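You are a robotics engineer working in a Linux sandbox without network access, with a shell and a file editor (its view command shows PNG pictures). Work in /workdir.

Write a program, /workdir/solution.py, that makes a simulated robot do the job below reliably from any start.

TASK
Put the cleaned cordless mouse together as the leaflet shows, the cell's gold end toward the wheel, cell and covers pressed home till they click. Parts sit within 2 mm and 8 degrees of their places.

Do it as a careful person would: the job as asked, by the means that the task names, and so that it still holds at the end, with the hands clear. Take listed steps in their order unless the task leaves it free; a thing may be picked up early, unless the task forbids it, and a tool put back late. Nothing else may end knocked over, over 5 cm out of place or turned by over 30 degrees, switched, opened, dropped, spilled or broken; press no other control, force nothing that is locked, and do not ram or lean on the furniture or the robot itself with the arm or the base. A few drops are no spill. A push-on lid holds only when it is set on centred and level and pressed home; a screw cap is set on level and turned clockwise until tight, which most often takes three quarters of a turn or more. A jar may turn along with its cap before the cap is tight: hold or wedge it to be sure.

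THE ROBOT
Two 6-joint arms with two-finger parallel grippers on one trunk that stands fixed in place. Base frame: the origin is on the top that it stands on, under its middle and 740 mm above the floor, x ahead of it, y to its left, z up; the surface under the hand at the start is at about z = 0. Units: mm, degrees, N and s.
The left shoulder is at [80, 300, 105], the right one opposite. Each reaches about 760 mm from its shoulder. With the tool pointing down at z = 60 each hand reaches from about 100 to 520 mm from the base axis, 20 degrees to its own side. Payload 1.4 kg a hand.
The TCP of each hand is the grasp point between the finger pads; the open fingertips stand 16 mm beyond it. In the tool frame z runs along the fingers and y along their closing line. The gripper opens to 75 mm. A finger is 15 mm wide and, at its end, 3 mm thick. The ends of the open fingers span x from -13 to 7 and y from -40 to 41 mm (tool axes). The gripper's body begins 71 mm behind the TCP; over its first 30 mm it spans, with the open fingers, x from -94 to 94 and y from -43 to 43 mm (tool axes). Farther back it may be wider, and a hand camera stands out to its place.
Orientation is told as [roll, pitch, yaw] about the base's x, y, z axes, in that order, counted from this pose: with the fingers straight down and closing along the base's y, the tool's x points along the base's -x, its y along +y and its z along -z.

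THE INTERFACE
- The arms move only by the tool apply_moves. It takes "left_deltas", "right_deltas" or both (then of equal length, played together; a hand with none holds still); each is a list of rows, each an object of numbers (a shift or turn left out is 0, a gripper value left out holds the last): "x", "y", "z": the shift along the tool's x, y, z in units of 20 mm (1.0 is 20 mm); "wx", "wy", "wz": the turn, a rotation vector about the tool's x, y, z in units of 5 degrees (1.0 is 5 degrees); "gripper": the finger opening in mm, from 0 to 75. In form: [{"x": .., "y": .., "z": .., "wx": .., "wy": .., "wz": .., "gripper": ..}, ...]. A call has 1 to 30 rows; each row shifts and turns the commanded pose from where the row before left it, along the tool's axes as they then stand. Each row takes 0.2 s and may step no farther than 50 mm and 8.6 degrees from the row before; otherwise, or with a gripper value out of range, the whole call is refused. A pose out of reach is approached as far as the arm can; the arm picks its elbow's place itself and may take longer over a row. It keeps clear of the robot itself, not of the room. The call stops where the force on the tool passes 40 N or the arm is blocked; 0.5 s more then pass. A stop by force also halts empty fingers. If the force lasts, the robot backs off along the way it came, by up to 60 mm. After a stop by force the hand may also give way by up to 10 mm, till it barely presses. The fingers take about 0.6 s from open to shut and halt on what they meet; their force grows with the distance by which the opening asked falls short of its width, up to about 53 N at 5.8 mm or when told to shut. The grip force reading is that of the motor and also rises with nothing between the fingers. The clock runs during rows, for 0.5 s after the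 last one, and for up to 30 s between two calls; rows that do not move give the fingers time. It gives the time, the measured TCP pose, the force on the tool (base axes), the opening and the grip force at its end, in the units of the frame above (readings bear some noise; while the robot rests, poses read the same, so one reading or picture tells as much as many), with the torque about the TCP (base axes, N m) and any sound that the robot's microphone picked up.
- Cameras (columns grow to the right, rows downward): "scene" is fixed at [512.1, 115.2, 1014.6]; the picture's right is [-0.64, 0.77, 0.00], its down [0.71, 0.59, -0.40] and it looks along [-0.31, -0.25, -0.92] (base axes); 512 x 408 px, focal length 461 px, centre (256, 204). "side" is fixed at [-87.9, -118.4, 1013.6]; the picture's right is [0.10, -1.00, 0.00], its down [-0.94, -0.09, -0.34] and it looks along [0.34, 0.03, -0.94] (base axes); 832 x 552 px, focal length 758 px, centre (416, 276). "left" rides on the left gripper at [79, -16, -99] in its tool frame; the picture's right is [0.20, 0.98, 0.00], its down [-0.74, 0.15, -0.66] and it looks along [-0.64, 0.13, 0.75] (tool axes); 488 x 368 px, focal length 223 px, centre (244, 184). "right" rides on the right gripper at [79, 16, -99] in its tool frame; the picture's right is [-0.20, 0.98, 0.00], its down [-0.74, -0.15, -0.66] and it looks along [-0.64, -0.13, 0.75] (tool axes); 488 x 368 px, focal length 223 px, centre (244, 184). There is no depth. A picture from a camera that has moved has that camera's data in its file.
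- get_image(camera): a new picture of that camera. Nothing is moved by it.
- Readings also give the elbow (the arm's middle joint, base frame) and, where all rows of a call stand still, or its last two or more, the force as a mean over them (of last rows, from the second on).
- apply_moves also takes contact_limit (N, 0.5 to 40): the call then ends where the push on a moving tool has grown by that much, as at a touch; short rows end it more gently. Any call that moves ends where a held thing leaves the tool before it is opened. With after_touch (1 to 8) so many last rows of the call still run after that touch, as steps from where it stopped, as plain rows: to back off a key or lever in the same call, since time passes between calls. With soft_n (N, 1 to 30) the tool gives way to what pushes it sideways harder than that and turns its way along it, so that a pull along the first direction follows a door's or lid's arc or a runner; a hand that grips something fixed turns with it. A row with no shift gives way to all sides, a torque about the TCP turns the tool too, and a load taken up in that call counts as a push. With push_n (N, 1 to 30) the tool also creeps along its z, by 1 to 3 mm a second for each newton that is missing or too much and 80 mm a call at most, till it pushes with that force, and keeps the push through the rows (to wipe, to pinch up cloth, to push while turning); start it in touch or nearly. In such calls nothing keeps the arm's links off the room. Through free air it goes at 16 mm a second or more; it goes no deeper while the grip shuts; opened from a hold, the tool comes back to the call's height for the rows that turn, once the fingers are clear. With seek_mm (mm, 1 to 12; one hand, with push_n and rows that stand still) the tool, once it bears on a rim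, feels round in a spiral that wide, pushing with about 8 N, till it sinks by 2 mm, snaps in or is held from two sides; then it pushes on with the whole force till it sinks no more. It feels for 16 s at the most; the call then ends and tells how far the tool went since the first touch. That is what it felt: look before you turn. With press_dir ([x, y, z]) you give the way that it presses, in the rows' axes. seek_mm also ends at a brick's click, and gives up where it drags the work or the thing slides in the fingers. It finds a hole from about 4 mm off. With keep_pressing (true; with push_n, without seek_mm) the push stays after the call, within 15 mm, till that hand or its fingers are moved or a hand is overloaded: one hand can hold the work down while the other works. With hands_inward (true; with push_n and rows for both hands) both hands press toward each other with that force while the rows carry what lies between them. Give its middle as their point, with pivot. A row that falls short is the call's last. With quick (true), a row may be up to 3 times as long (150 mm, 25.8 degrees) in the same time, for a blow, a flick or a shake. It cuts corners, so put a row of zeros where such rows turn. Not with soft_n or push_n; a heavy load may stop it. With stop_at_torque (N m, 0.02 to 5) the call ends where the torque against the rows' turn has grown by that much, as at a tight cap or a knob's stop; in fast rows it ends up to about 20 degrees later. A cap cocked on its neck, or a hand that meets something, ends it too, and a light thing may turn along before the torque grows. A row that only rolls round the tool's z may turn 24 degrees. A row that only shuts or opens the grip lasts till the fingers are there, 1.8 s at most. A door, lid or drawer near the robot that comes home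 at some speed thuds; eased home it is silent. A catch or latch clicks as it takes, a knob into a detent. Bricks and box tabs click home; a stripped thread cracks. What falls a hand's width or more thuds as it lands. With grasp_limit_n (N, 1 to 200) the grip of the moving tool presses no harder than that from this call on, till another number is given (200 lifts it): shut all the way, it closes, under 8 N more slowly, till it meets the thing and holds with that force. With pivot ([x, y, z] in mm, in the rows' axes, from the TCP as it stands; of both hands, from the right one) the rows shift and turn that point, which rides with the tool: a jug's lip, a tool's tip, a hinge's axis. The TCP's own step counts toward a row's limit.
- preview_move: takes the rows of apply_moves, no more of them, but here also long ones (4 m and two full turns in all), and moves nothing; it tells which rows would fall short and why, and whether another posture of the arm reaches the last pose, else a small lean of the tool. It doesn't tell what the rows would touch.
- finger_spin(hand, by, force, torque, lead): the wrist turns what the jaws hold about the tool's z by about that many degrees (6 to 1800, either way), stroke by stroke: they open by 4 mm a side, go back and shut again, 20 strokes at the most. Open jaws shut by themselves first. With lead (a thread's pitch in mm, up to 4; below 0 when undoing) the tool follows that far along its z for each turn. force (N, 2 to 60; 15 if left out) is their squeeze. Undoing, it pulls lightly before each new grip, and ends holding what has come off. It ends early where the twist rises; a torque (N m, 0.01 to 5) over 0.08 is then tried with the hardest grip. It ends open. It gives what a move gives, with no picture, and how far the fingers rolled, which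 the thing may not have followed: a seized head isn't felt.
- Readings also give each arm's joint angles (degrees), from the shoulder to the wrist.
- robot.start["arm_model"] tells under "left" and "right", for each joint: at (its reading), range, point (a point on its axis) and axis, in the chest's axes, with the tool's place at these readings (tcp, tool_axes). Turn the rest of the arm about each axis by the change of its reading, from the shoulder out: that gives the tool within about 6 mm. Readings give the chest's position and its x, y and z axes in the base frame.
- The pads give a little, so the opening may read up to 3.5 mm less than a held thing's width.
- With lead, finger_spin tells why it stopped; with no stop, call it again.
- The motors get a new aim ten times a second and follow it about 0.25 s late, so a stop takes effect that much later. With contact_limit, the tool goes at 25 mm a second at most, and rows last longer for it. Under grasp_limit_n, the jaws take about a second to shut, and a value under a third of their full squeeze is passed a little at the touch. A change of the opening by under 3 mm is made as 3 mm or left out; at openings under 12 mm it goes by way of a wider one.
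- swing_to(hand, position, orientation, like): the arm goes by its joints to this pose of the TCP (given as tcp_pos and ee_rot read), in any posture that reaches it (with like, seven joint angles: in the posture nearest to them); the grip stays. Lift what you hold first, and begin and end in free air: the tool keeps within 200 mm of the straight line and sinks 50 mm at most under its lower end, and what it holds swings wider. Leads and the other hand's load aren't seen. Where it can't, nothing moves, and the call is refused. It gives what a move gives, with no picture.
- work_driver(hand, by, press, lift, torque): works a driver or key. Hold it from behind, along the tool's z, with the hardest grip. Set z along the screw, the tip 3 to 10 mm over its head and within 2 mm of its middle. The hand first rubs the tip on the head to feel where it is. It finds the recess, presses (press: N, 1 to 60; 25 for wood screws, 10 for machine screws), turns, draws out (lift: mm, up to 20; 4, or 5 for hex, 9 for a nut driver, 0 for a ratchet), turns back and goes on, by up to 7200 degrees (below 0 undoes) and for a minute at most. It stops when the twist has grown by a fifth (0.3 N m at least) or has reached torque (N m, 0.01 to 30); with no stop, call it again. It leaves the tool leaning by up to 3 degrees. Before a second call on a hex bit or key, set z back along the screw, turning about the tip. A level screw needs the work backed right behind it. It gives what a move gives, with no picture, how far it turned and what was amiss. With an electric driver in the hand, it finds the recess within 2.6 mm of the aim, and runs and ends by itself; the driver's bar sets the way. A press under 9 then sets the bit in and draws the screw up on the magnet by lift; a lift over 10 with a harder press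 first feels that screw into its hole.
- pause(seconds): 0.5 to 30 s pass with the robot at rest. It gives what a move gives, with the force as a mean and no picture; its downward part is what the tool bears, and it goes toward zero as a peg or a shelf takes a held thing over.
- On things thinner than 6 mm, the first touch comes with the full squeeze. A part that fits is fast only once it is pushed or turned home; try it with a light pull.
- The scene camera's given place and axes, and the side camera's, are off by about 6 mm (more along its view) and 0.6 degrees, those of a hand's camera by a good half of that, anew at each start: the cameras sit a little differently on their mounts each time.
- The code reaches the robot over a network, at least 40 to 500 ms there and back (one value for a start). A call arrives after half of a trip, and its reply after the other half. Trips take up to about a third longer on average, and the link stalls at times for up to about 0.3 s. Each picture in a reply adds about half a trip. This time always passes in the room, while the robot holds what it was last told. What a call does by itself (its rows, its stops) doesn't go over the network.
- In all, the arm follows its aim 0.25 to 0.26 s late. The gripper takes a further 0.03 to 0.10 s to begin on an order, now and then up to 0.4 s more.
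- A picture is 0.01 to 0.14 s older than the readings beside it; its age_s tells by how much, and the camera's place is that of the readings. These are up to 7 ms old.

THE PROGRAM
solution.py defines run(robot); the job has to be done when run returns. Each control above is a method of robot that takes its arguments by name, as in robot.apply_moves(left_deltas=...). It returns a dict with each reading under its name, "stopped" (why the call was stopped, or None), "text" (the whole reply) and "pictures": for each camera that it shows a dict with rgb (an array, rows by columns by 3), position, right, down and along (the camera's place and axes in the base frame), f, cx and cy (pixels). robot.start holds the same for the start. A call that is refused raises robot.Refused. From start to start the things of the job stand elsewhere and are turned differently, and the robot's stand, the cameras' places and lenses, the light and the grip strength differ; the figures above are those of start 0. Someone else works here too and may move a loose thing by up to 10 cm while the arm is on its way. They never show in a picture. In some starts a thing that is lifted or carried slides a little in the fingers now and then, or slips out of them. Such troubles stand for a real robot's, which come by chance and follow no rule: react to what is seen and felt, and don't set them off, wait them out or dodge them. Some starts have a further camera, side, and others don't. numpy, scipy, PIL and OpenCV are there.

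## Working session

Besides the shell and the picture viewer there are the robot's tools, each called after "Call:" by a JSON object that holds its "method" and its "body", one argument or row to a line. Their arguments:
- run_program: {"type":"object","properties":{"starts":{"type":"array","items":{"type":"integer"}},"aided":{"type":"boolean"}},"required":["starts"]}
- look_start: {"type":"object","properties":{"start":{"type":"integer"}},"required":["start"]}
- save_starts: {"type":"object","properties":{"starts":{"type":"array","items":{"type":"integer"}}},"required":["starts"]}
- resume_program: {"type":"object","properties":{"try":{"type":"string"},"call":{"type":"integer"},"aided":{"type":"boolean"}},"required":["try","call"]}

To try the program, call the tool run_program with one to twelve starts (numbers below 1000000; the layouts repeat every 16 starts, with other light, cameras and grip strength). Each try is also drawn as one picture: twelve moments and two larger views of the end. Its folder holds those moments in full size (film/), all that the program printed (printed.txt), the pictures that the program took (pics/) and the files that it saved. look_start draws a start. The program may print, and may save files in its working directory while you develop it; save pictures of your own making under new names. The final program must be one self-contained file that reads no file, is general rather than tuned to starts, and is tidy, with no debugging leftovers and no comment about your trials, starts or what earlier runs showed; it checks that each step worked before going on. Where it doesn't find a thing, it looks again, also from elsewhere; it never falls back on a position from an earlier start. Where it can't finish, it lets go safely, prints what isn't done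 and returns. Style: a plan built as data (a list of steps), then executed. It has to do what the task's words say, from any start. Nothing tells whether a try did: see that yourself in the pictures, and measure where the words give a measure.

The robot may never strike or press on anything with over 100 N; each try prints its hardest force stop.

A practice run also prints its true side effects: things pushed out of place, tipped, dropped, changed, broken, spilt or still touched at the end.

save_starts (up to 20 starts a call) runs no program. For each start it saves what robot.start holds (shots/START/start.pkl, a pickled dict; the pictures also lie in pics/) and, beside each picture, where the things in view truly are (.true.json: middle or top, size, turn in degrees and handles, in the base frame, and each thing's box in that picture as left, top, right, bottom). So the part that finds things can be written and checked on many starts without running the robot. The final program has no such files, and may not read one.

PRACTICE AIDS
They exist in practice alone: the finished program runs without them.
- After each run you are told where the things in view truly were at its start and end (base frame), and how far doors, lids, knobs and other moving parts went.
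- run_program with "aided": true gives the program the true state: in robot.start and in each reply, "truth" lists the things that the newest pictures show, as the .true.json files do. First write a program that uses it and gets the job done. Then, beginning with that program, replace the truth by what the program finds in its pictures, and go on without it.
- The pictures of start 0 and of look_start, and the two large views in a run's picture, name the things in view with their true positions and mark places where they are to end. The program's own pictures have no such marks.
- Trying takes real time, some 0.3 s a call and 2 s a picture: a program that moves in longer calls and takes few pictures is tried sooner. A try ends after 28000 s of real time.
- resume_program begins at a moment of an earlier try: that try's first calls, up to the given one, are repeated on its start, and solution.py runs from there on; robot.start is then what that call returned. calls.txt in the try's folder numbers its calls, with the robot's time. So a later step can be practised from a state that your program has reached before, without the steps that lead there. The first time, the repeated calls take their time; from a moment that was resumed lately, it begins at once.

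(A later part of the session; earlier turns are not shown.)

```bash
cd /workdir/dev; cat p4_arm.py p9_dev.py
```

```text
# ---------------------------------------------------------------- moving

JOINTS = [0, 1, 3, 4, 5, 6]                               # of the seven readings, those that move
STIFFNESS = np.radians([80, 80, 80, 10, 10, 10]) * 1000   # N mm for each degree off its aim
JERK = np.array([0.12, 0.18, 0.16, 0.15, 0.13, 0.1])      # by how much a joint's slip misses its aim
SUBSETS = np.array(list(itertools.product((False, True), repeat=6)))

# The left hand as balls (x, y, z, radius): those that stand alone, the pairs on both sides of the
# body, and the pairs on the shut fingers. First its true outline, then the wider one that the robot
# keeps clear of itself.
OUTLINE = ([(80, -16, -100, 26), (-44, 0, -125, 35), (-44, 0, -185, 45), (-89, 0, -76, 6)],
           [(-89, 38, -76, 6), (-45, 38, -76, 6), (2, 38, -76, 6)],
           [(1, 1, 10, 4), (-13, 2, 0, 4), (-25, 4, -13, 5), (-44, 10, -36, 7)])
GUARDED = ([(83, -20, -89, 17), (62, -16, -113, 25), (-44, 0, -125, 35), (-56, 0, -176, 46)],
           [(-2, 55, -62, 15), (-46, 25, -69, 45), (-78, 48, -62, 21)],
           [(0, 0, 7, 11), (0, 8, -30, 13), (-30, 0, -23, 17)])


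class Arm:
    """One arm with its gripper and camera. Its joints stick and slip, so each is aimed past its goal
    by the lag that it has lately shown in that direction."""

    def __init__(self, robot, side):
        self.robot, self.side = robot, side
        self.outward = 1 if side == 'left' else -1
        model = robot.start['arm_model'][side]
        chest = np.array(robot.start['chest position'])
        self.zero, self.limits = np.array(model['at'])[JOINTS], np.array(model['range'])[JOINTS]
        self.points, self.axes = np.array(model['point'])[JOINTS] + chest, unit(np.array(model['axis'])[JOINTS])
        self.flange = pose(Rotation.from_matrix(np.transpose(model['tool_axes'])).as_matrix(), model['tcp'] + chest)
        self.foot = shift(*self.points[0, :2])
        self.skew = np.zeros(3)          # how the hand is turned from its reading, along the arm's heading
        self.lag = np.array([[0.45, 1.15, 0.75, 0.75, 0.8, 0.8], [-0.45, -1.65, -0.7, -1.1, -0.8, -0.9]])
        self.clicks = 0
        self.parked = self.pressing = False
        self.held = self.in_hand = None  # the part in the fingers and its pose in the tool's frame
        self.width = 0                   # of that part, between the fingers
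        self.grip = None                 # the tool's pose in that part's frame, as it was meant to be
        self.read(robot.start)
        self.aim = self.reading
        self.mount = self.find_mount(robot.start['pictures'][side])

    # ---- its build

    @property
    def overhang(self):
        """How much higher the hand goes for a cover, which hangs far down if it swings in the fingers."""
        return 22 if self.held and self.held.hollow else 0

    def chain(self, joints):
        """The tool's pose as the robot reads it, and a point and the direction of each joint's axis."""
        link, points, axes = np.eye(4), [], []
        for point, axis, angle in zip(self.points, self.axes, joints - self.zero):
            points.append(apply(link, point))
            axes.append(link[:3, :3] @ axis)
            step = turn(*axis * angle)
            step[:3, 3] = point - step[:3, :3] @ point
            link = link @ step
        return link @ self.flange, np.array(points), np.array(axes)

    def heading(self, joints):
        return turn(*self.axes[0] * joints[0])

    def skewed(self, reading, joints):
        """Where the tool truly is at a reading, as far as that is known."""
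        return pose((turn(*apply(self.heading(joints), self.skew)) @ reading)[:3, :3], reading[:3, 3])

    def tool_at(self, joints):
        return self.skewed(self.chain(joints)[0], joints)

    def learn(self, rotation, bodies):
        """Takes in that the hand, and so all that it has just seen, is further turned by this much."""
        before = self.tool
        self.skew = np.clip(self.skew + apply(self.heading(-self.joints), rotation), -11, 11)
        self.tool = self.skewed(self.reading, self.joints)
        for body in bodies:
            body.pose = self.tool @ inverse(before) @ body.pose

    def jacobian(self, joints):
        """The tool's pose, and its shift and turn for a degree of each joint."""
        tool, points, axes = self.chain(joints)
        return self.skewed(tool, joints), np.vstack([np.radians(np.cross(axes, tool[:3, 3] - points)).T, axes.T])

    def give(self, joints, force):
        """By how much the joints are aimed past a touch to press straight down with a force."""
        return -force * np.degrees(self.jacobian(joints)[1][2]) / STIFFNESS

    def solve(self, goal, joints=None):
        """The joint angles for a pose of the tool, or None."""
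        if joints is None:
            x, y, _ = apply(goal, (-44, 0, -166)) - self.points[0]
            heading = np.degrees(np.arctan2(y, x))
            joints = self.zero.copy()
            joints[0] = heading * self.axes[0, 2]
            joints[5] = wrap(yaw_of(goal @ DOWN) - heading) * np.sign(self.axes[5, 2])
        for _ in range(20):
            tool, jacobian = self.jacobian(joints)
            error = gap(tool, goal)
            if length(error) < 0.01:
                return joints
            step = np.linalg.solve(jacobian.T @ jacobian + 0.002 * np.eye(6), jacobian.T @ error)
            joints = joints + step * min(1, 25 / abs(step).max())
        return None

    def margin(self, joints):
        """How far the joints are from the ends of their ranges."""
        return -np.inf if joints is None else min(*joints - self.limits[:, 0], *self.limits[:, 1] - joints)

    def balls(self, shape, tool, opening):
        """Centres and radii of a shape of the hand; the fingers' come last."""
        single, body, fingers = shape
        pairs = np.vstack([body, np.add(fingers, (0, opening / 2, 0, 0))])
        balls = np.vstack([single, np.hstack([pairs, pairs * (1, -1, 1, 1)]).reshape(-1, 4)])
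        return apply(tool, balls[:, :3] * (1, self.outward, 1)), balls[:, 3]

    def figure(self):
        """A rough body of the whole arm as it stands."""
        knots = [self.foot[:3, 3] + (-10, 0, 36), *self.chain(self.joints)[1][1:5], apply(self.tool, (0, 0, -60))]
        limb = lathe(2, [(38, -36), (38, 36)], sides=8)
        plate = apply(self.foot, box((-36, 38), (-102, 102), (0, 3)))
        pieces = [plate] + [np.vstack([limb + a, limb + b]) for a, b in zip(knots, knots[1:])]
        return Body(Model([(corners, BLACK) for corners in pieces]), np.eye(4))

    def own_room(self, joints, opening):
        """The room between the hand and the robot, whose members count as boxes with rounded edges."""
        tool, points, _ = self.chain(joints)
        centres, radii = self.balls(GUARDED, tool, opening)
        heading, other_foot = self.heading(joints), shift(*self.points[0, :2] * (1, -1))
        members = [(self.foot, (-31, 0, 44), (38, 76, 0), 34), (self.foot, (1, 0, 30), (18, 16, 20), 15),
                   (self.foot @ heading, (8, 0, 106), (18, 0, 6), 37),
                   (shift(*points[1]) @ heading @ turn(y=joints[1]), (0, 0, 117), (19, 22, 143), 7),
                   (np.eye(4), (-12, 0, 16), (0, 0, 21), 61), (np.eye(4), (-4, 0, 300), (4, 2, 300), 4),
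                   (other_foot, (-31, 0, 44), (38, 76, 0), 34), (other_foot, (0, 0, 180), (10, 10, 180), 35)]
        return min((length(np.maximum(abs(apply(inverse(frame), centres) - middle) - halves, 0)) - radii).min() - rim
                   for frame, middle, halves, rim in members)

    def room(self, joints, opening, solids, table=False):
        """The room between the hand or forearm and some convex bodies and, but for the fingers, the table."""
        tool, points, _ = self.chain(joints)
        centres, radii = self.balls(OUTLINE, self.skewed(tool, joints), opening)
        least = (centres[:, 2] - radii)[:-2 * len(OUTLINE[2])].min() if table else np.inf
        centres, radii = np.vstack([centres, points[3], (points[2] + points[3]) / 2]), np.r_[radii, 50, 45]
        for solid in solids:
            outside = apply(inverse(solid.pose), centres) @ solid.model.planes[:, :3].T + solid.model.planes[:, 3]
            least = min(least, (outside.max(1) - radii).min())
        return least

    # ---- talking to the robot

    def read(self, reply):
        rotation = Rotation.from_euler('xyz', reply[self.side + '_ee_rot'], degrees=True).as_matrix()
        self.reading = pose(rotation, reply[self.side + '_tcp_pos']) @ DOWN
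        angles = np.array(reply[self.side + '_joint angles'])[JOINTS]
        self.tool = self.skewed(self.reading, angles)
        solved = self.solve(self.tool, angles)
        self.joints = angles if solved is None else solved
        self.opening = reply[self.side + '_grip_width']
        self.load = reply[self.side + '_force'][2]
        self.bearing = self.load > 5.5  # whether the tool presses down on something
        self.clicks += any(sound in str(reply.get('heard')) for sound in ('snap', 'click'))

    @staticmethod
    def row(start, end):
        step = untwist(inverse(start) @ end) / (20, 20, 20, 5, 5, 5)
        return dict(zip(('x', 'y', 'z', 'wx', 'wy', 'wz'), map(float, step)))

    def move(self, rows, **options):
        reply = self.robot.apply_moves(**{self.side + '_deltas': rows}, **options)
        self.read(reply)
        return reply

    def send(self, rows, **options):
        for first in range(0, len(rows), 30):
            reply = self.move(rows[first:first + 30], **options)
            if reply['stopped'] or 'out of reach' in reply['text']:
                self.regain()
                raise Trouble(f"the {self.side} arm was stopped ({reply['stopped'] or 'out of reach'})")
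        self.mind_grip()

    def mind_grip(self):
        """Fingers that have come closer have lost their part, or hold it otherwise."""
        part = self.held
        if part and self.opening < self.width - 4.5:
            self.held, self.width = part if self.opening > 2.5 else None, self.opening
            raise Trouble(f'the {part.name} slipped')

    def regain(self):
        """After a stop the arm's aim is not known: lifts the hand and sets the aim anew. A part that
        was being pressed is left where it is."""
        if self.pressing and self.held:
            self.move([{'gripper': float(min(75, self.opening + self.held.slack))}, {}, {}, {}])
            self.held = None
        self.pressing = False
        self.move([self.row(self.reading, shift(z=12) @ self.reading)] * 4 + [{}])
        self.aim = self.reading
        angles = Rotation.from_matrix((self.aim @ DOWN)[:3, :3]).as_euler('xyz', degrees=True)
        try:
            self.robot.swing_to(hand=self.side, position=self.aim[:3, 3].tolist(), orientation=angles.tolist(),
                                like=np.insert(self.joints, 2, 0).tolist())
        except self.robot.Refused:
            pass
        self.read(self.robot.pause(seconds=1))
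        self.mind_grip()

    def allows(self, aims, play=3):
        """Whether the robot would take these aims for the joints, and some play about the last."""
        samples = np.unique(np.linspace(0, len(aims) - 1, 26).round().astype(int))
        poses = [self.aim] + [self.chain(aims[k])[0] for k in samples]
        poses += [shift(play * x, play * y) @ poses[-1] for x, y in ((1, 0), (0, 1), (-1, 0), (0, -1))]
        rows = [self.row(start, end) for start, end in zip(poses, poses[1:])]
        return 'would meet' not in self.robot.preview_move(**{self.side + '_deltas': rows})['text']

    # ---- moves

    def play(self, aims):
        """Gives the motors these joint angles, one after the other."""
        rows = []
        for joints in aims:
            start, goal = self.aim, self.chain(np.clip(joints, *(self.limits + (0.3, -0.3)).T))[0]
            whole = untwist(inverse(start) @ goal)
            count = 1 + int(max(length(whole[:3]) / 48, length(whole[3:]) / 8.3))
            for k in range(1, count + 1):
                step = start @ twist(whole * k / count)
                rows.append(self.row(self.aim, step))
                self.aim = step
        self.send(rows + [{}])

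    def aims(self, path):
        """What the motors have to be given for the joints to take a path, with their lag made up for."""
        lead, aims = self.lag.mean(0), []
        for before, joints in zip([self.joints] + path, path):
            lead = np.select([joints > before + 0.01, joints < before - 0.01], list(self.lag), lead)
            if not aims:
                aims += [before + 0.8 * lead] * 2
            aims.append(joints + lead)
        return aims

    def follow(self, path, touching=False):
        """Takes the joints along a path, and learns their lag from where they stop."""
        start, aims = self.joints, self.aims(path)
        way = np.sign((aims[-1] - path[-1] - self.lag.mean(0)).round(3))
        self.parked = False
        self.play(aims)
        if not touching and not self.bearing:
            moving = np.flatnonzero((way != 0) & (way * (path[-1] - start) > 0))
            change = np.clip(path[-1] - self.joints, -0.8, 0.8)
            self.lag[(way[moving] < 0).astype(int), moving] += 0.45 * change[moving]
            self.lag = np.clip(self.lag, [[-0.3], [-3]], [[3], [0.3]])

    def line(self, goal, step=6):
        """The joints' path that takes the tool straight to a pose, or as far as their ranges allow."""
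        whole, joints, path = untwist(inverse(self.tool) @ goal), self.joints, []
        count = 2 + int(max(length(whole[:3]) / step, length(whole[3:]) / 4))
        for k in range(1, count + 1):
            joints = self.solve(self.tool @ twist(whole * k / count), joints)
            if self.margin(joints) < min(0, self.margin(self.joints)):
                break
            path.append(joints)
        return path or [self.joints]

    def reaches(self, goal):
        path = self.line(goal)
        return length(gap(self.tool_at(path[-1]), goal)) < 1 and self.allows(self.aims(path))

    def settle(self, goal, tolerance):
        """Brings the tool to a pose within a tolerance (shifts and turns along the base's axes).
        Every joint that moves slips by chance, so the last steps are made with as few as will do.
        If the tool comes to bear on something, it stays just above that; gives that height."""
        floor = -np.inf
        if length(gap(self.tool, goal)[:3]) > 6:
            self.follow(self.line(goal))
        for _ in range(7):
            if self.bearing:
                self.ease()
                floor = self.tool[2, 3] + 1.5
                goal = shift(z=max(0, floor - goal[2, 3])) @ goal
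            good = abs(gap(self.tool, goal)) < tolerance
            if good.all():
                break
            effect = self.jacobian(self.joints)[1] / np.array(tolerance)[:, None]
            wanted, subsets = effect @ (self.line(goal)[-1] - self.joints), SUBSETS[0 if good[:3].all() else 1:]
            steps = [np.linalg.lstsq(effect * subset, wanted, rcond=None)[0] * subset for subset in subsets]
            misses = [((effect @ step - wanted) ** 2).sum() + ((effect * JERK * subset) ** 2).sum()
                      for step, subset in zip(steps, subsets)]
            step = steps[np.argmin(misses)]
            if not step.any():
                break
            self.follow([self.joints + step])
        return floor

    def ease(self):
        """Stops pushing against whatever the tool touches."""
        self.play([self.joints])

    def lower(self, goal, step=2):
        """Goes slowly toward a pose that lies beyond a touch."""
        self.follow(self.line(goal, step), touching=True)
        self.ease()

    def land(self, stops):
        """Goes down through some poses in short steps, and no deeper while the tool bears hard on the table."""
        lift = 0
        for start, end in zip(stops, stops[1:]):
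            whole = untwist(inverse(start) @ end)
            count = int(np.ceil((start[2, 3] - end[2, 3]) / 4.5))
            for k in range(1, count + 1):
                self.follow(self.line(shift(z=lift) @ start @ twist(whole * k / count), 3), touching=True)
                lift += 4.5 * (self.load > 13)
        self.ease()

    def lean(self, force):
        """Pushes straight down with a force on what the tool touches, if the robot allows, then eases off."""
        give = self.give(self.joints, force)
        start = self.joints + np.where(give > 0, self.lag[0], self.lag[1]) * np.minimum(abs(give), 1)
        aims = [start + give * share for share in (0.15, 0.3, 0.5, 0.7, 0.85, 1, 1, 1)]
        if self.allows(aims, play=0):
            self.pressing = True
            self.play(aims)
            self.play([self.joints + give * share for share in (0.6, 0.3, 0.1, 0)])
            self.pressing = False

    def rise(self, height):
        self.follow(self.line(shift(z=height) @ self.tool))

    def fingers(self, opening, squeeze=200):
        self.send([{'gripper': float(opening)}] + [{}] * 3, grasp_limit_n=squeeze)

    # ---- its camera

    def look(self, past_held=True):
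        """A picture of the hand's camera, in which the fingers, and unless told otherwise the
        part that they hold, count as standing in the way."""
        picture = self.robot.get_image(camera=self.side)['pictures'][self.side]
        blockers = [Body(finger_model(self.opening), self.tool)]
        if self.held and past_held:
            blockers.append(Body(self.held.model, self.tool @ self.in_hand))
        shot = Shot(picture, self.tool @ self.mount, blockers)
        shot.hide(Body(HAND, self.tool))
        return shot

    def find_mount(self, picture):
        """Where the camera sits on the hand, from how it sees the open fingers."""
        told = inverse(self.tool) @ Shot.told_camera(picture)
        shot, model = Shot(picture, told, background=BRIGHT), finger_model(self.opening, -40)
        trials = [Body(model, shift(z=z), np.array([4, 4, 4, 0.2, 0.2, 0.2])) for z in range(-12, 13, 4)]
        for fingers in trials:
            shot.slide(fingers, 14)
            shot.fit([fingers], (6, 5, 4, 3, 3, 3))
        fingers = max(trials, key=lambda trial: trial.fit)
        note('mount', self.side, fingers.fit, -fingers.pose[:3, 3])
        return inverse(fingers.pose) @ told if fingers.fit > 0.45 else told




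# ---- development only
import pickle, time, traceback
CALLS, NOTES = [], []
def _fmt(a):
    if isinstance(a, np.ndarray) and a.shape == (4, 4): return f'<{a[0,3]:.1f} {a[1,3]:.1f} {a[2,3]:.1f} yaw {yaw_of(a):.1f} tilt {np.degrees(np.arccos(np.clip(a[2,2],-1,1))):.1f}>'
    if isinstance(a, np.ndarray): return '[' + ' '.join(f'{x:.1f}' for x in a.ravel()) + ']'
    if isinstance(a, (float, np.floating)): return f'{a:.2f}'
    if isinstance(a, (tuple, list)): return '(' + ' '.join(map(_fmt, a)) + ')'
    return str(a)
def note(*args, shot=None, bodies=()):
    text = f'{len(CALLS)} ' + ' '.join(map(_fmt, args))
    entry = dict(text=text, call=len(CALLS), kind=args[0])
    if shot is not None:
        pic = max([i for i, c in enumerate(CALLS) if c[0] == 'get_image'], default=None)
        pack = lambda bs: [(b.model.pieces, b.pose.copy(), b.spread, b.expected) for b in bs if b is not None]
        entry.update(pic=pic, camera=shot.camera, blockers=pack(shot.blockers), bodies=pack(bodies))
    NOTES.append(entry)
class Recorder:
    def __init__(self, robot): self._r = robot; self.start = robot.start; self.Refused = robot.Refused
    def __getattr__(self, name):
        def call(**kw):
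            try: reply = getattr(self._r, name)(**kw)
            except self._r.Refused as e:
                CALLS.append((name, kw, ('refused', str(e)))); raise
            CALLS.append((name, kw, reply)); return reply
        return call
_run = run
def run(robot):
    t = time.process_time()
    try: _run(Recorder(robot))
    except Exception: note('CRASH', traceback.format_exc()); print(traceback.format_exc()[-600:])
    note('cpu', time.process_time() - t)
    open('notes.txt', 'w').write('\n'.join(n['text'] for n in NOTES) + '\n')
    pickle.dump((robot.start, CALLS, NOTES), open('log.pkl', 'wb'))
```

```bash
cd /workdir/dev; sed -n 1,440p p5_job.py
```

```text
# ---------------------------------------------------------------- the job

HOVER = 45          # height over a grip or a seat at which the hand arrives
CRUISE = 88         # height of the tool on its way across the table
REGRIP = 60         # the effort that it is worth to save setting a thing down and taking it anew
ATTEMPTS = 7        # at each step of the plan
PITCHES = (0, 10, -10, 19, -19, 27, -27, 34, -34, 40, -40)
NUDGES = (0, 1.5, -1.5, 3, -3)      # offsets along the mouse with which a part is offered, one after the other
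FORCES = (9, 17, 27)                # with which it is pressed, till it clicks
# Turns (about the closing line, about the fingers) by which a part may have slid or swung in the grip.
SLIDES = [(0, 11), (0, -11), (14, 0), (-14, 0), (0, 22), (0, -22)]
SWINGS = [(sign * swing, 0) for swing in range(28, 141, 16) for sign in (1, -1)]


def force_for(part):
    """The force with which a hand has to be able to bear down at a part's seat."""
    return FORCES[-1] if part.clicks else 2


def nearby(place, other):
    off = gap(levelled(place), levelled(other))
    return length(off[:2]) < 35 and abs(off[5]) < 18


def within(off, across, height, angle):
    return length(off[:2]) < across and abs(off[2]) < height and length(off[3:]) < angle


def by_cost(options):
    """Pairs of a cost and an option, the cheapest first, without those that are out of the question."""
    return sorted((pair for pair in options if pair[0] < np.inf), key=lambda pair: pair[0])


def cheapest(options, extra, count=1):
    """Those few of the pairs of a cost and an option that are cheapest once an extra cost is added."""
    best = []
    for cost, option in by_cost(options):
        if len(best) == count and cost > best[-1][0] - 4:
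            break
        best = by_cost(best + [(cost + extra(option), option)])[:count]
    return best


class Bench:
    """The two arms, and what is known about the things on the table."""

    def __init__(self, robot):
        self.robot = robot
        self.arms = [Arm(robot, side) for side in ('left', 'right')]
        self.parts = {part.name: part for part in PARTS}    # each as it lies now
        self.places = {}                # where the mouse and the parts on the table were last seen
        self.former = {}                # where things were when they were last gone for
        self.inside = {}                # the parts that lie in the mouse, with their poses in the shell
        self.taken = np.zeros((0, 2))   # points of the table on which something lies
        self.leaflet = []               # its body, once it has been seen
        self.surveyed = set()           # the things whose places are known from the scene camera alone
        self.errors = []                # of the scene camera, as the hands have found them
        self.correction = np.zeros(2)   # that is made to what the scene camera shows
        self.subject = None             # the name of the thing that the present step is about
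        self.wary = False               # whether something may have been turned over in the present step
        self.misses = Counter()         # how often a hand did not find a thing where it was thought to be
        self.missed = set()             # the things for which every look has once been in vain
        self.blame = Counter()          # extra effort for ways to hold a part that have gone wrong
        self.lifts = Counter()          # corrections to the height of each hand's grip on each part
        self.trying = None              # the part and the way to hold it that were chosen last
        self.clicks_before = 0          # heard before the present step
        self.vain_presses = 0           # on the present part since it was put in

    @property
    def mouse(self):
        return self.parts[MOUSE.name]

    def clicked(self):
        return sum(arm.clicks for arm in self.arms) > self.clicks_before

    def begin_step(self, name):
        self.clicks_before = sum(arm.clicks for arm in self.arms)
        self.misses.clear()
        self.subject, self.wary, self.vain_presses = name, False, 0

    def shun(self):
        """Makes the way that was tried last, and less so those like it, dearer."""
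        if self.trying:
            name, way = self.trying
            self.blame.update({(name, way): 10, (name, way.arm, way.side): 5})
            self.trying = None

    def lies_inside(self, name, place):
        """Notes a part's pose in the shell, or with None that it is no longer there."""
        self.places.pop(name, None)
        self.inside = {each: lie for each, lie in {**self.inside, name: place}.items() if lie is not None}
        pieces = sum((moved(self.parts[each].model.pieces, lie) for each, lie in self.inside.items()), MOUSE.model.pieces)
        self.parts[MOUSE.name] = replace(MOUSE, model=Model(pieces))

    def carrier(self, part):
        """The thing on the table by which a part is followed, and the pose in that thing's frame for which
        the hand aims: the part's own, but level unless it leans far to one side."""
        if part.name not in self.inside:
            return self.parts[part.name], np.eye(4)
        lie = self.inside[part.name]
        lean = np.clip(untwist(inverse(levelled(lie)) @ lie)[4], -20, 20)
        return self.mouse, levelled(lie) @ turn(y=lean if abs(lean) > 10 and part.spin != 1 else 0)

    # ---- getting about

    def effort(self, arm, tool, opening, things=(), force=0):
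        """How awkward it is for an arm to come down among some things to a pose of the tool, and to
        press there with a force; infinite if it cannot."""
        low = arm.solve(tool)
        high = arm.solve(shift(z=HOVER) @ tool, low) if arm.margin(low) > 3 else None
        margin = min(arm.margin(low), arm.margin(high))
        if margin < 3:
            return np.inf
        postures = [low, (low + high) / 2, high] + ([low + arm.give(low, force)] if force else [])
        own = min(arm.own_room(joints, opening) for joints in postures)
        room = min(arm.room(joints, opening, self.leaflet, table=True) for joints in (low, high))
        if room < 2 or own < -7 or arm.margin(postures[-1]) < 0:
            return np.inf
        among = arm.room(low, opening, things)
        stretch = max(0, low[1] - 30) / 5 + (4 * max(0, low[1] - 36) if force else 0)
        return (2 * max(0, 13 - margin) + max(0, 30 - room) / 2 + 12 * max(0, 9 - room) + 1.2 * max(0, 30 - own)
                + 4 * max(0, 3 - own) + 2.5 * max(0, 14 - among) + 10 * max(0, -among) + stretch)

    def routes(self, arm, goal):
        """Joint paths to a pose that keep clear of the room and the robot, the directest first."""
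        def own_room(joints):
            return arm.own_room(joints, arm.opening) if arm.margin(joints) > 1 else -np.inf

        def clearances(joints):
            return arm.room(joints, arm.opening, self.leaflet, table=True), own_room(joints), arm.tool_at(joints)[2, 3]

        def raised(joints, height):
            tool = arm.tool_at(joints)
            higher = (arm.solve(shift(z=lift) @ tool, joints) for lift in np.arange(height - tool[2, 3], 0, -10))
            return next((each for each in higher if own_room(each) > min(5, own_room(joints))), joints)

        def way_out(joints):
            if own_room(raised(joints, cruise)) > 20:
                return [joints, raised(joints, cruise)]
            low = raised(joints, CRUISE - 18)
            steps = [shift(*apply(turn(z=angle), (45, 0, 0))) for angle in range(0, 360, 30)]
            aside = max([low] + [arm.solve(step @ arm.tool_at(low), low) for step in steps], key=own_room)
            return [joints, low, aside, raised(aside, cruise)]

        def leg(start, end):
            tools = [arm.tool_at(start + (end - start) * share) for share in np.linspace(0, 1, 5)]
            steps = sum(max(length(gap(a, b)[:3]) / 28, length(gap(a, b)[3:]) / 5) for a, b in zip(tools, tools[1:]))
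            shares = np.linspace(0, np.pi, int(steps) + 4)[1:]
            return [start + (end - start) * (1 - np.cos(share)) / 2 for share in shares] if steps > 0.05 else []

        def through(stops):
            return sum((leg(a, b) for a, b in zip(stops, stops[1:])), [])

        end, cruise = arm.solve(goal), CRUISE + arm.overhang
        if arm.margin(end) < 0:
            return
        leaving, arriving = way_out(arm.joints), way_out(end)[::-1]
        first, last = leaving[-1], arriving[0]
        folded = [arm.solve(arm.foot @ shift(radius, 0, 110) @ DOWN) for radius in (250, 330)]
        detours = [[]] + [[np.r_[heading, middle[1:5], roll] for heading, roll in stops] for middle in folded
                          for stops in ([(last[0], last[5])], [(first[0], first[5])],
                                        [(first[0], first[5]), (last[0], last[5])],
                                        [(first[0], first[5]), (0, first[5]), (0, last[5]), (last[0], last[5])])]
        least = np.min([(13, 12, cruise), clearances(first), clearances(last)], axis=0) - (1, 4, 14)
        for detour in detours:
            across = through([first, *detour, last])
            if all((clearances(joints) > least).all() for joints in across):
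                yield through(leaving) + across + through(arriving) + [end]

    def travel(self, arm, goal, height=HOVER):
        """Takes one hand to some height over a pose, with the other arm out of its way.
        Gives False if there is no way there, or none from there down to the pose."""
        for other in self.arms:
            if other is not arm:
                self.park(other)
        for extra in sorted({arm.overhang, 0}, reverse=True):
            for path in itertools.islice(self.routes(arm, shift(z=height + extra) @ goal), 3):
                low = arm.solve(goal, path[-1])
                if arm.margin(low) > 0 and arm.allows(arm.aims(path + list(np.linspace(path[-1], low, 6)))):
                    arm.follow(path)
                    return True
        return False

    def park(self, arm):
        """Swings an arm aside; if it holds something, only as far as the table is watched."""
        if arm.parked:
            return
        for path in self.routes(arm, arm.foot @ turn(z=(15 if arm.held else 85) * arm.outward) @ shift(230, 0, 120) @ DOWN):
            if arm.allows(arm.aims(path)):
                arm.follow(path)
                arm.parked = not arm.held
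                return
        arm.regain()
        raise Trouble(f'the {arm.side} arm finds no way to its rest')

    # ---- finding things

    def lies(self, name):
        """The ways in which a thing may be lying."""
        lies = PARTS + OTHER_LIES + (RARE_LIES if name in self.missed else ())
        return [self.mouse] if name == MOUSE.name else [part for part in lies if part.name == name]

    def lost(self):
        """The names of the things whose whereabouts are not known."""
        held = [arm.held.name for arm in self.arms if arm.held]
        return [name for name in self.parts if name not in (*self.places, *self.inside, *held)]

    def pick_out(self, shot, name, count):
        """The best match for a thing, however it lies, anywhere in a picture but on another thing."""
        def unclaimed(spot):
            return all(thing.model.heights(apply(inverse(thing.pose), (*spot, 3))).max() > 0
                       for thing in self.things_but(name) + self.leaflet)

        for body in [arm.figure() for arm in self.arms] + [Body(TRUNK, np.eye(4))] + self.leaflet:
            shot.hide(body)
        best, doubt = NO_MATCH, 0.01 if self.wary else 0.06
        for part in self.lies(name):
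            if self.wary or best.score < 0.76:
                match = shot.find(part, filter(unclaimed, shot.spots(part, count)))
                if match.body and unclaimed(match.body.pose[:2, 3]) and shot.in_view(match.body):
                    best = best_of([best, match._replace(score=match.score - doubt * (part in OTHER_LIES + RARE_LIES))])
        return best

    def found(self, match):
        self.parts[match.part.name] = match.part
        self.places[match.part.name] = match.part.on_table(match.body.pose)
        self.surveyed.discard(match.part.name)

    def survey(self, name=None):
        """Finds the free table and all lost things in a picture of the whole scene; the named
        thing, if need be, in one from the side."""
        for arm in self.arms:
            self.park(arm)
        for camera in ('scene', 'side'):
            if camera == 'side' and not (name in self.lost() and camera in self.robot.start['pictures']):
                break
            shot = Shot(self.robot.get_image(camera=camera)['pictures'][camera])
            if camera == 'scene':
                shot.camera = shift(*self.correction) @ shot.camera
                self.leaflet = find_leaflet(shot) or self.leaflet
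                grid = lattice(WORK_X[::2], WORK_Y[::2], [6])[:, :, 0]
                self.taken = grid[shot.read(1 - shot.occupied, grid) < 0.4][:, :2]
            for each in self.lost():
                match = self.pick_out(shot, each, 6)
                note('survey', camera, each, match.part and int(match.part.top), match.score, match.body and match.body.pose, shot=shot, bodies=[match.body])
                if match.score > 0.6:
                    self.found(match)
                    self.surveyed |= {each} if camera == 'scene' else set()

    def rummage(self, name):
        """Looks with a hand's camera, from either end, whether the present part lies in the mouse or close by it."""
        for side in (1, -1):
            if self.subject == MOUSE.name or MOUSE.name not in self.former or name not in self.lost():
                return
            self.places.setdefault(MOUSE.name, self.former[MOUSE.name])
            views = {way: effort + abs(way.pitch - 19) + 40 * (way.side != side)
                     for way, effort in self.picking(self.mouse).items()}
            arm = self.go_to(self.mouse, views).arm
            self.lies_inside(self.subject, None)
            shot = arm.look()
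            mouse = shot.find_near(self.mouse, self.places.pop(MOUSE.name))
            note('rummage', mouse.score, mouse.body.fit, mouse.body.pose, shot=shot, bodies=[mouse.body])
            rest = copy.deepcopy(shot)
            rest.absorb(mouse.body)
            (score, body, part), shell = max((shot.find_with(mouse.body, part, guess, 3) for part in self.lies(self.subject)
                                              for guess in part.seats + rest.suspects(part, mouse.body)),
                                             key=lambda pair: pair[0].score - 0.03 * (pair[0].part not in PARTS))
            note('rummaged', self.subject, part in OTHER_LIES, score, body.fit, shell.fit, untwist(inverse(shell.pose) @ body.pose), shot=shot, bodies=[shell, body])
            if score > 0.62 and shell.fit > 0.35:
                self.parts[part.name] = part
                self.examine(arm, part, shell.pose, [inverse(shell.pose) @ body.pose] + part.seats)
            elif mouse.score > 0.58:
                self.found(mouse)
            else:
                self.survey()

    def search(self, name):
        """Looks over the table with the hands' cameras, from place to place."""
        for arm in self.arms:
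            for heading, radius in ((-45, 190), (-85, 200), (-45, 320), (10, 190), (0, 320), (60, 190)):
                view = arm.foot @ turn(z=heading * arm.outward) @ shift(radius, 0, 80) @ DOWN
                if name in self.lost() and self.effort(arm, view, arm.opening) < np.inf and self.travel(arm, view):
                    match = self.pick_out(arm.look(), name, 4)
                    note('search', name, match.score, match.body and match.body.pose)
                    if match.score > 0.62 and match.body.fit > 0.4:
                        self.found(match)

    def locate(self, name):
        """A thing's pose; it is looked for if that is not known."""
        looks = [self.survey] + ([] if any(arm.held for arm in self.arms) else [self.rummage]) + [self.search]
        looks.insert(0, looks.pop((self.misses[name] + self.wary) // 2 % len(looks)))
        for look in looks:
            if name in self.lost():
                look(name)
        if name in self.lost():
            self.missed.add(name)
            self.misses[name] = 1
            raise Trouble(f'the {name} was not found')
        if name in self.inside:
            return self.locate(MOUSE.name) @ self.carrier(self.parts[name])[1]
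        self.former[name] = self.places[name]
        return self.places[name]

    # ---- measuring with a hand's camera

    @staticmethod
    def level(arm, part, *bodies):
        """The first body lies flat on the table, so any tilt that it shows is the hand's own."""
        if bodies[0].fit > 0.5:
            axis = bodies[0].pose[:3, 2 if part.spin is None else part.spin]
            share = 1 if part.spin is None else -0.6 * axis[2]
            arm.learn(share * np.degrees(np.cross(axis, (0, 0, 1))), bodies)

    def compare(self, arm, part, expected, body):
        """Corrects the hand's turn and the scene camera's place from a thing that both have seen."""
        off = gap(expected, levelled(body.pose))
        if length(off[:2]) > 28 or abs(off[5]) > 9:
            return
        if part.spin is None and part.radius > 15:
            arm.learn((0, 0, -0.6 * off[5]), [body])
        self.errors.append(self.correction + gap(expected, body.pose)[:2])
        change = np.sum(self.errors, axis=0) / (len(self.errors) + 0.3) - self.correction
        self.correction, self.taken = self.correction + change, self.taken + change
        self.places.update({name: shift(*change) @ self.places[name] for name in self.surveyed & set(self.places)})
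        self.leaflet = [Body(LEAFLET, shift(*change) @ stand.pose) for stand in self.leaflet]

    def spot(self, arm, thing):
        """Looks for a thing from over its place. Gives its body, or None if it lies elsewhere or otherwise."""
        expected = self.places.pop(thing.name)
        for lift in (0, 60):
            if lift:
                arm.rise(lift)
            shot = arm.look()
            match = shot.find_near(thing, expected)
            if match.score < 0.7 or self.wary:
                match = best_of([match, self.pick_out(shot, thing.name, 4)])
            score, body, part = match
            note('spot', thing.name, part and int(part.top), score, body and body.fit, body and body.pose, shot=shot, bodies=[body])
            if score > 0.58 and body.fit > 0.4:
                self.level(arm, part, body)
                there = part is thing and nearby(expected, body.pose)
                if part is not thing:
                    self.shun()
                if there and thing.name in self.surveyed:
                    self.compare(arm, part, expected, body)
                self.found(match)
                return body if there else None
        self.misses[thing.name] += 1
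        if self.misses[thing.name] > 1:
            self.shun()
        return None

    def track(self, arm, thing, body):
        """The body of a thing on the table once more, after a short move of the hand."""
        shot = arm.look()
        body = Body(thing.lying, levelled(body.pose), thing.spread(3, 3, 4, 1.5, 1.5, 3), levelled(body.pose))
        score = shot.slide(body, 8)
        shot.fit([body])
        note('track', thing.name, score, body.fit, untwist(inverse(body.expected) @ body.pose), shot=shot, bodies=[body])
        if body.fit < 0.25 or score < 0.45:
            self.places.pop(thing.name)
            raise Trouble(f'the {thing.name} was lost from view')
        self.level(arm, thing, body)
        return body

    def feel(self, arm, *behind):
        """Measures how the part lies in the fingers; it may have slid or swung. Gives whether it
        still lies much as it was taken."""
        part, shot = arm.held, arm.look(False)
        shot.blockers += behind

        def turned(swing, yaw, reach):
            spread = part.spread(1, reach / 2.5, reach / 2.5, 0.7 * reach, 2, 3)
            body = Body(part.model, arm.tool @ PADS @ turn(y=swing, z=yaw) @ inverse(PADS) @ arm.in_hand, spread)
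            body.expected = body.pose
            return Match(shot.slide(body, reach, behind), body, part)

        def fitted(trial, *reaches):
            shot.fit([trial.body], reaches + (4, 3, 2, 1.5, 1.5))
            change = length(untwist(inverse(arm.tool @ arm.in_hand) @ trial.body.pose))
            return trial._replace(score=shot.rate(trial.body, behind) - min(change / 700, 0.1))

        best = fitted(turned(0, 0, 8))
        for slide in SLIDES if part is not WHEEL else ():
            if best.score < 0.68:
                best = best_of([best, fitted(turned(*slide, 10))])
        if best.score < 0.64 and part is not WHEEL:
            trials = sorted((turned(*swing, 8 + part.radius / 2) for swing in SWINGS), key=lambda trial: -trial.score)
            best = best_of([best] + [fitted(trial, 6) for trial in trials[:5]])
        note('feel', best.score, best.body.fit, untwist(inverse(arm.tool @ arm.in_hand) @ best.body.pose), shot=shot, bodies=[best.body])
        if best.score < 0.45:
            return part is WHEEL  # which may be all but hidden
        arm.in_hand = inverse(arm.tool) @ best.body.pose
        off = untwist(inverse(arm.in_hand) @ inverse(arm.grip))
        return length(off[:3]) < 7 + 3 * part.hollow and abs(off[3]) < 14

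    def check_grip(self, arm, *behind):
        if not self.feel(arm, *behind):
            raise Trouble(f'the {arm.held.name} has slid in the fingers')

    def watch(self, arm, mouse, touching=False):
        """Measures the mouse and the part in the fingers in one picture. Gives the mouse's body."""
        part, shot = arm.held, arm.look(False)
        held = Body(part.model, arm.tool @ arm.in_hand, part.spread(0.5, 1, 1, 2 + 3 * touching, 1, 1.5))
        mouse = Body(mouse.model, levelled(mouse.pose), np.array([2, 2, 2, 1, 1, 1.5]))
        held.expected, mouse.expected = held.pose, mouse.pose
        shot.slide(held, 3, [mouse])
        shot.slide(mouse, 8, [held])
        shot.fit([mouse, held])
        note('watch', (mouse.fit, held.fit), untwist(inverse(mouse.expected) @ mouse.pose), untwist(inverse(held.expected) @ held.pose), shot=shot, bodies=[mouse, held])
        if mouse.fit < 0.3:
            self.places.pop(MOUSE.name)
            raise Trouble('the mouse was lost from view')
        if not touching:
            self.level(arm, self.mouse, mouse, held)
        arm.in_hand = inverse(arm.tool) @ held.pose
        self.places[MOUSE.name] = MOUSE.on_table(mouse.pose)
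        if held.fit < 0.45 and part is not WHEEL:
            self.check_grip(arm, mouse)
        return mouse

    def examine(self, arm, part, mouse, guesses):
        """Measures and notes how a part lies in or by the mouse, given guesses at its pose in the shell."""
        self.lies_inside(part.name, None)
        shot = arm.look()
        pairs = [shot.find_with(Body(self.mouse.model, levelled(mouse)), part, guess, 1) for guess in guesses]
        (score, body, _), shell = max(pairs, key=lambda pair: pair[0].score)
        lie = inverse(shell.pose) @ body.pose
        note('examine', part.name, [m[0].score for m in pairs], [gap(seat, lie) for seat in part.seats], shell.fit, body.fit, shot=shot, bodies=[shell, body])
        self.places[MOUSE.name] = MOUSE.on_table(shell.pose)
        if score > 0.5 and lie[2, 3] > part.rest + 2.5:
            self.lies_inside(part.name, lie)
        elif score > 0.5:
            self.places[part.name] = part.on_table(body.pose)

    def seated(self, name):
        """Whether a part lies in its seat or, if it has to be pressed, squarely over it."""
        part, lie = self.parts[name], self.inside.get(name)
        limits = (3.2, 6, 10) if part.clicks else (2, 3.1, 5)
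        return lie is not None and any(within(gap(seat, lie), *limits) for seat in part.seats)
```

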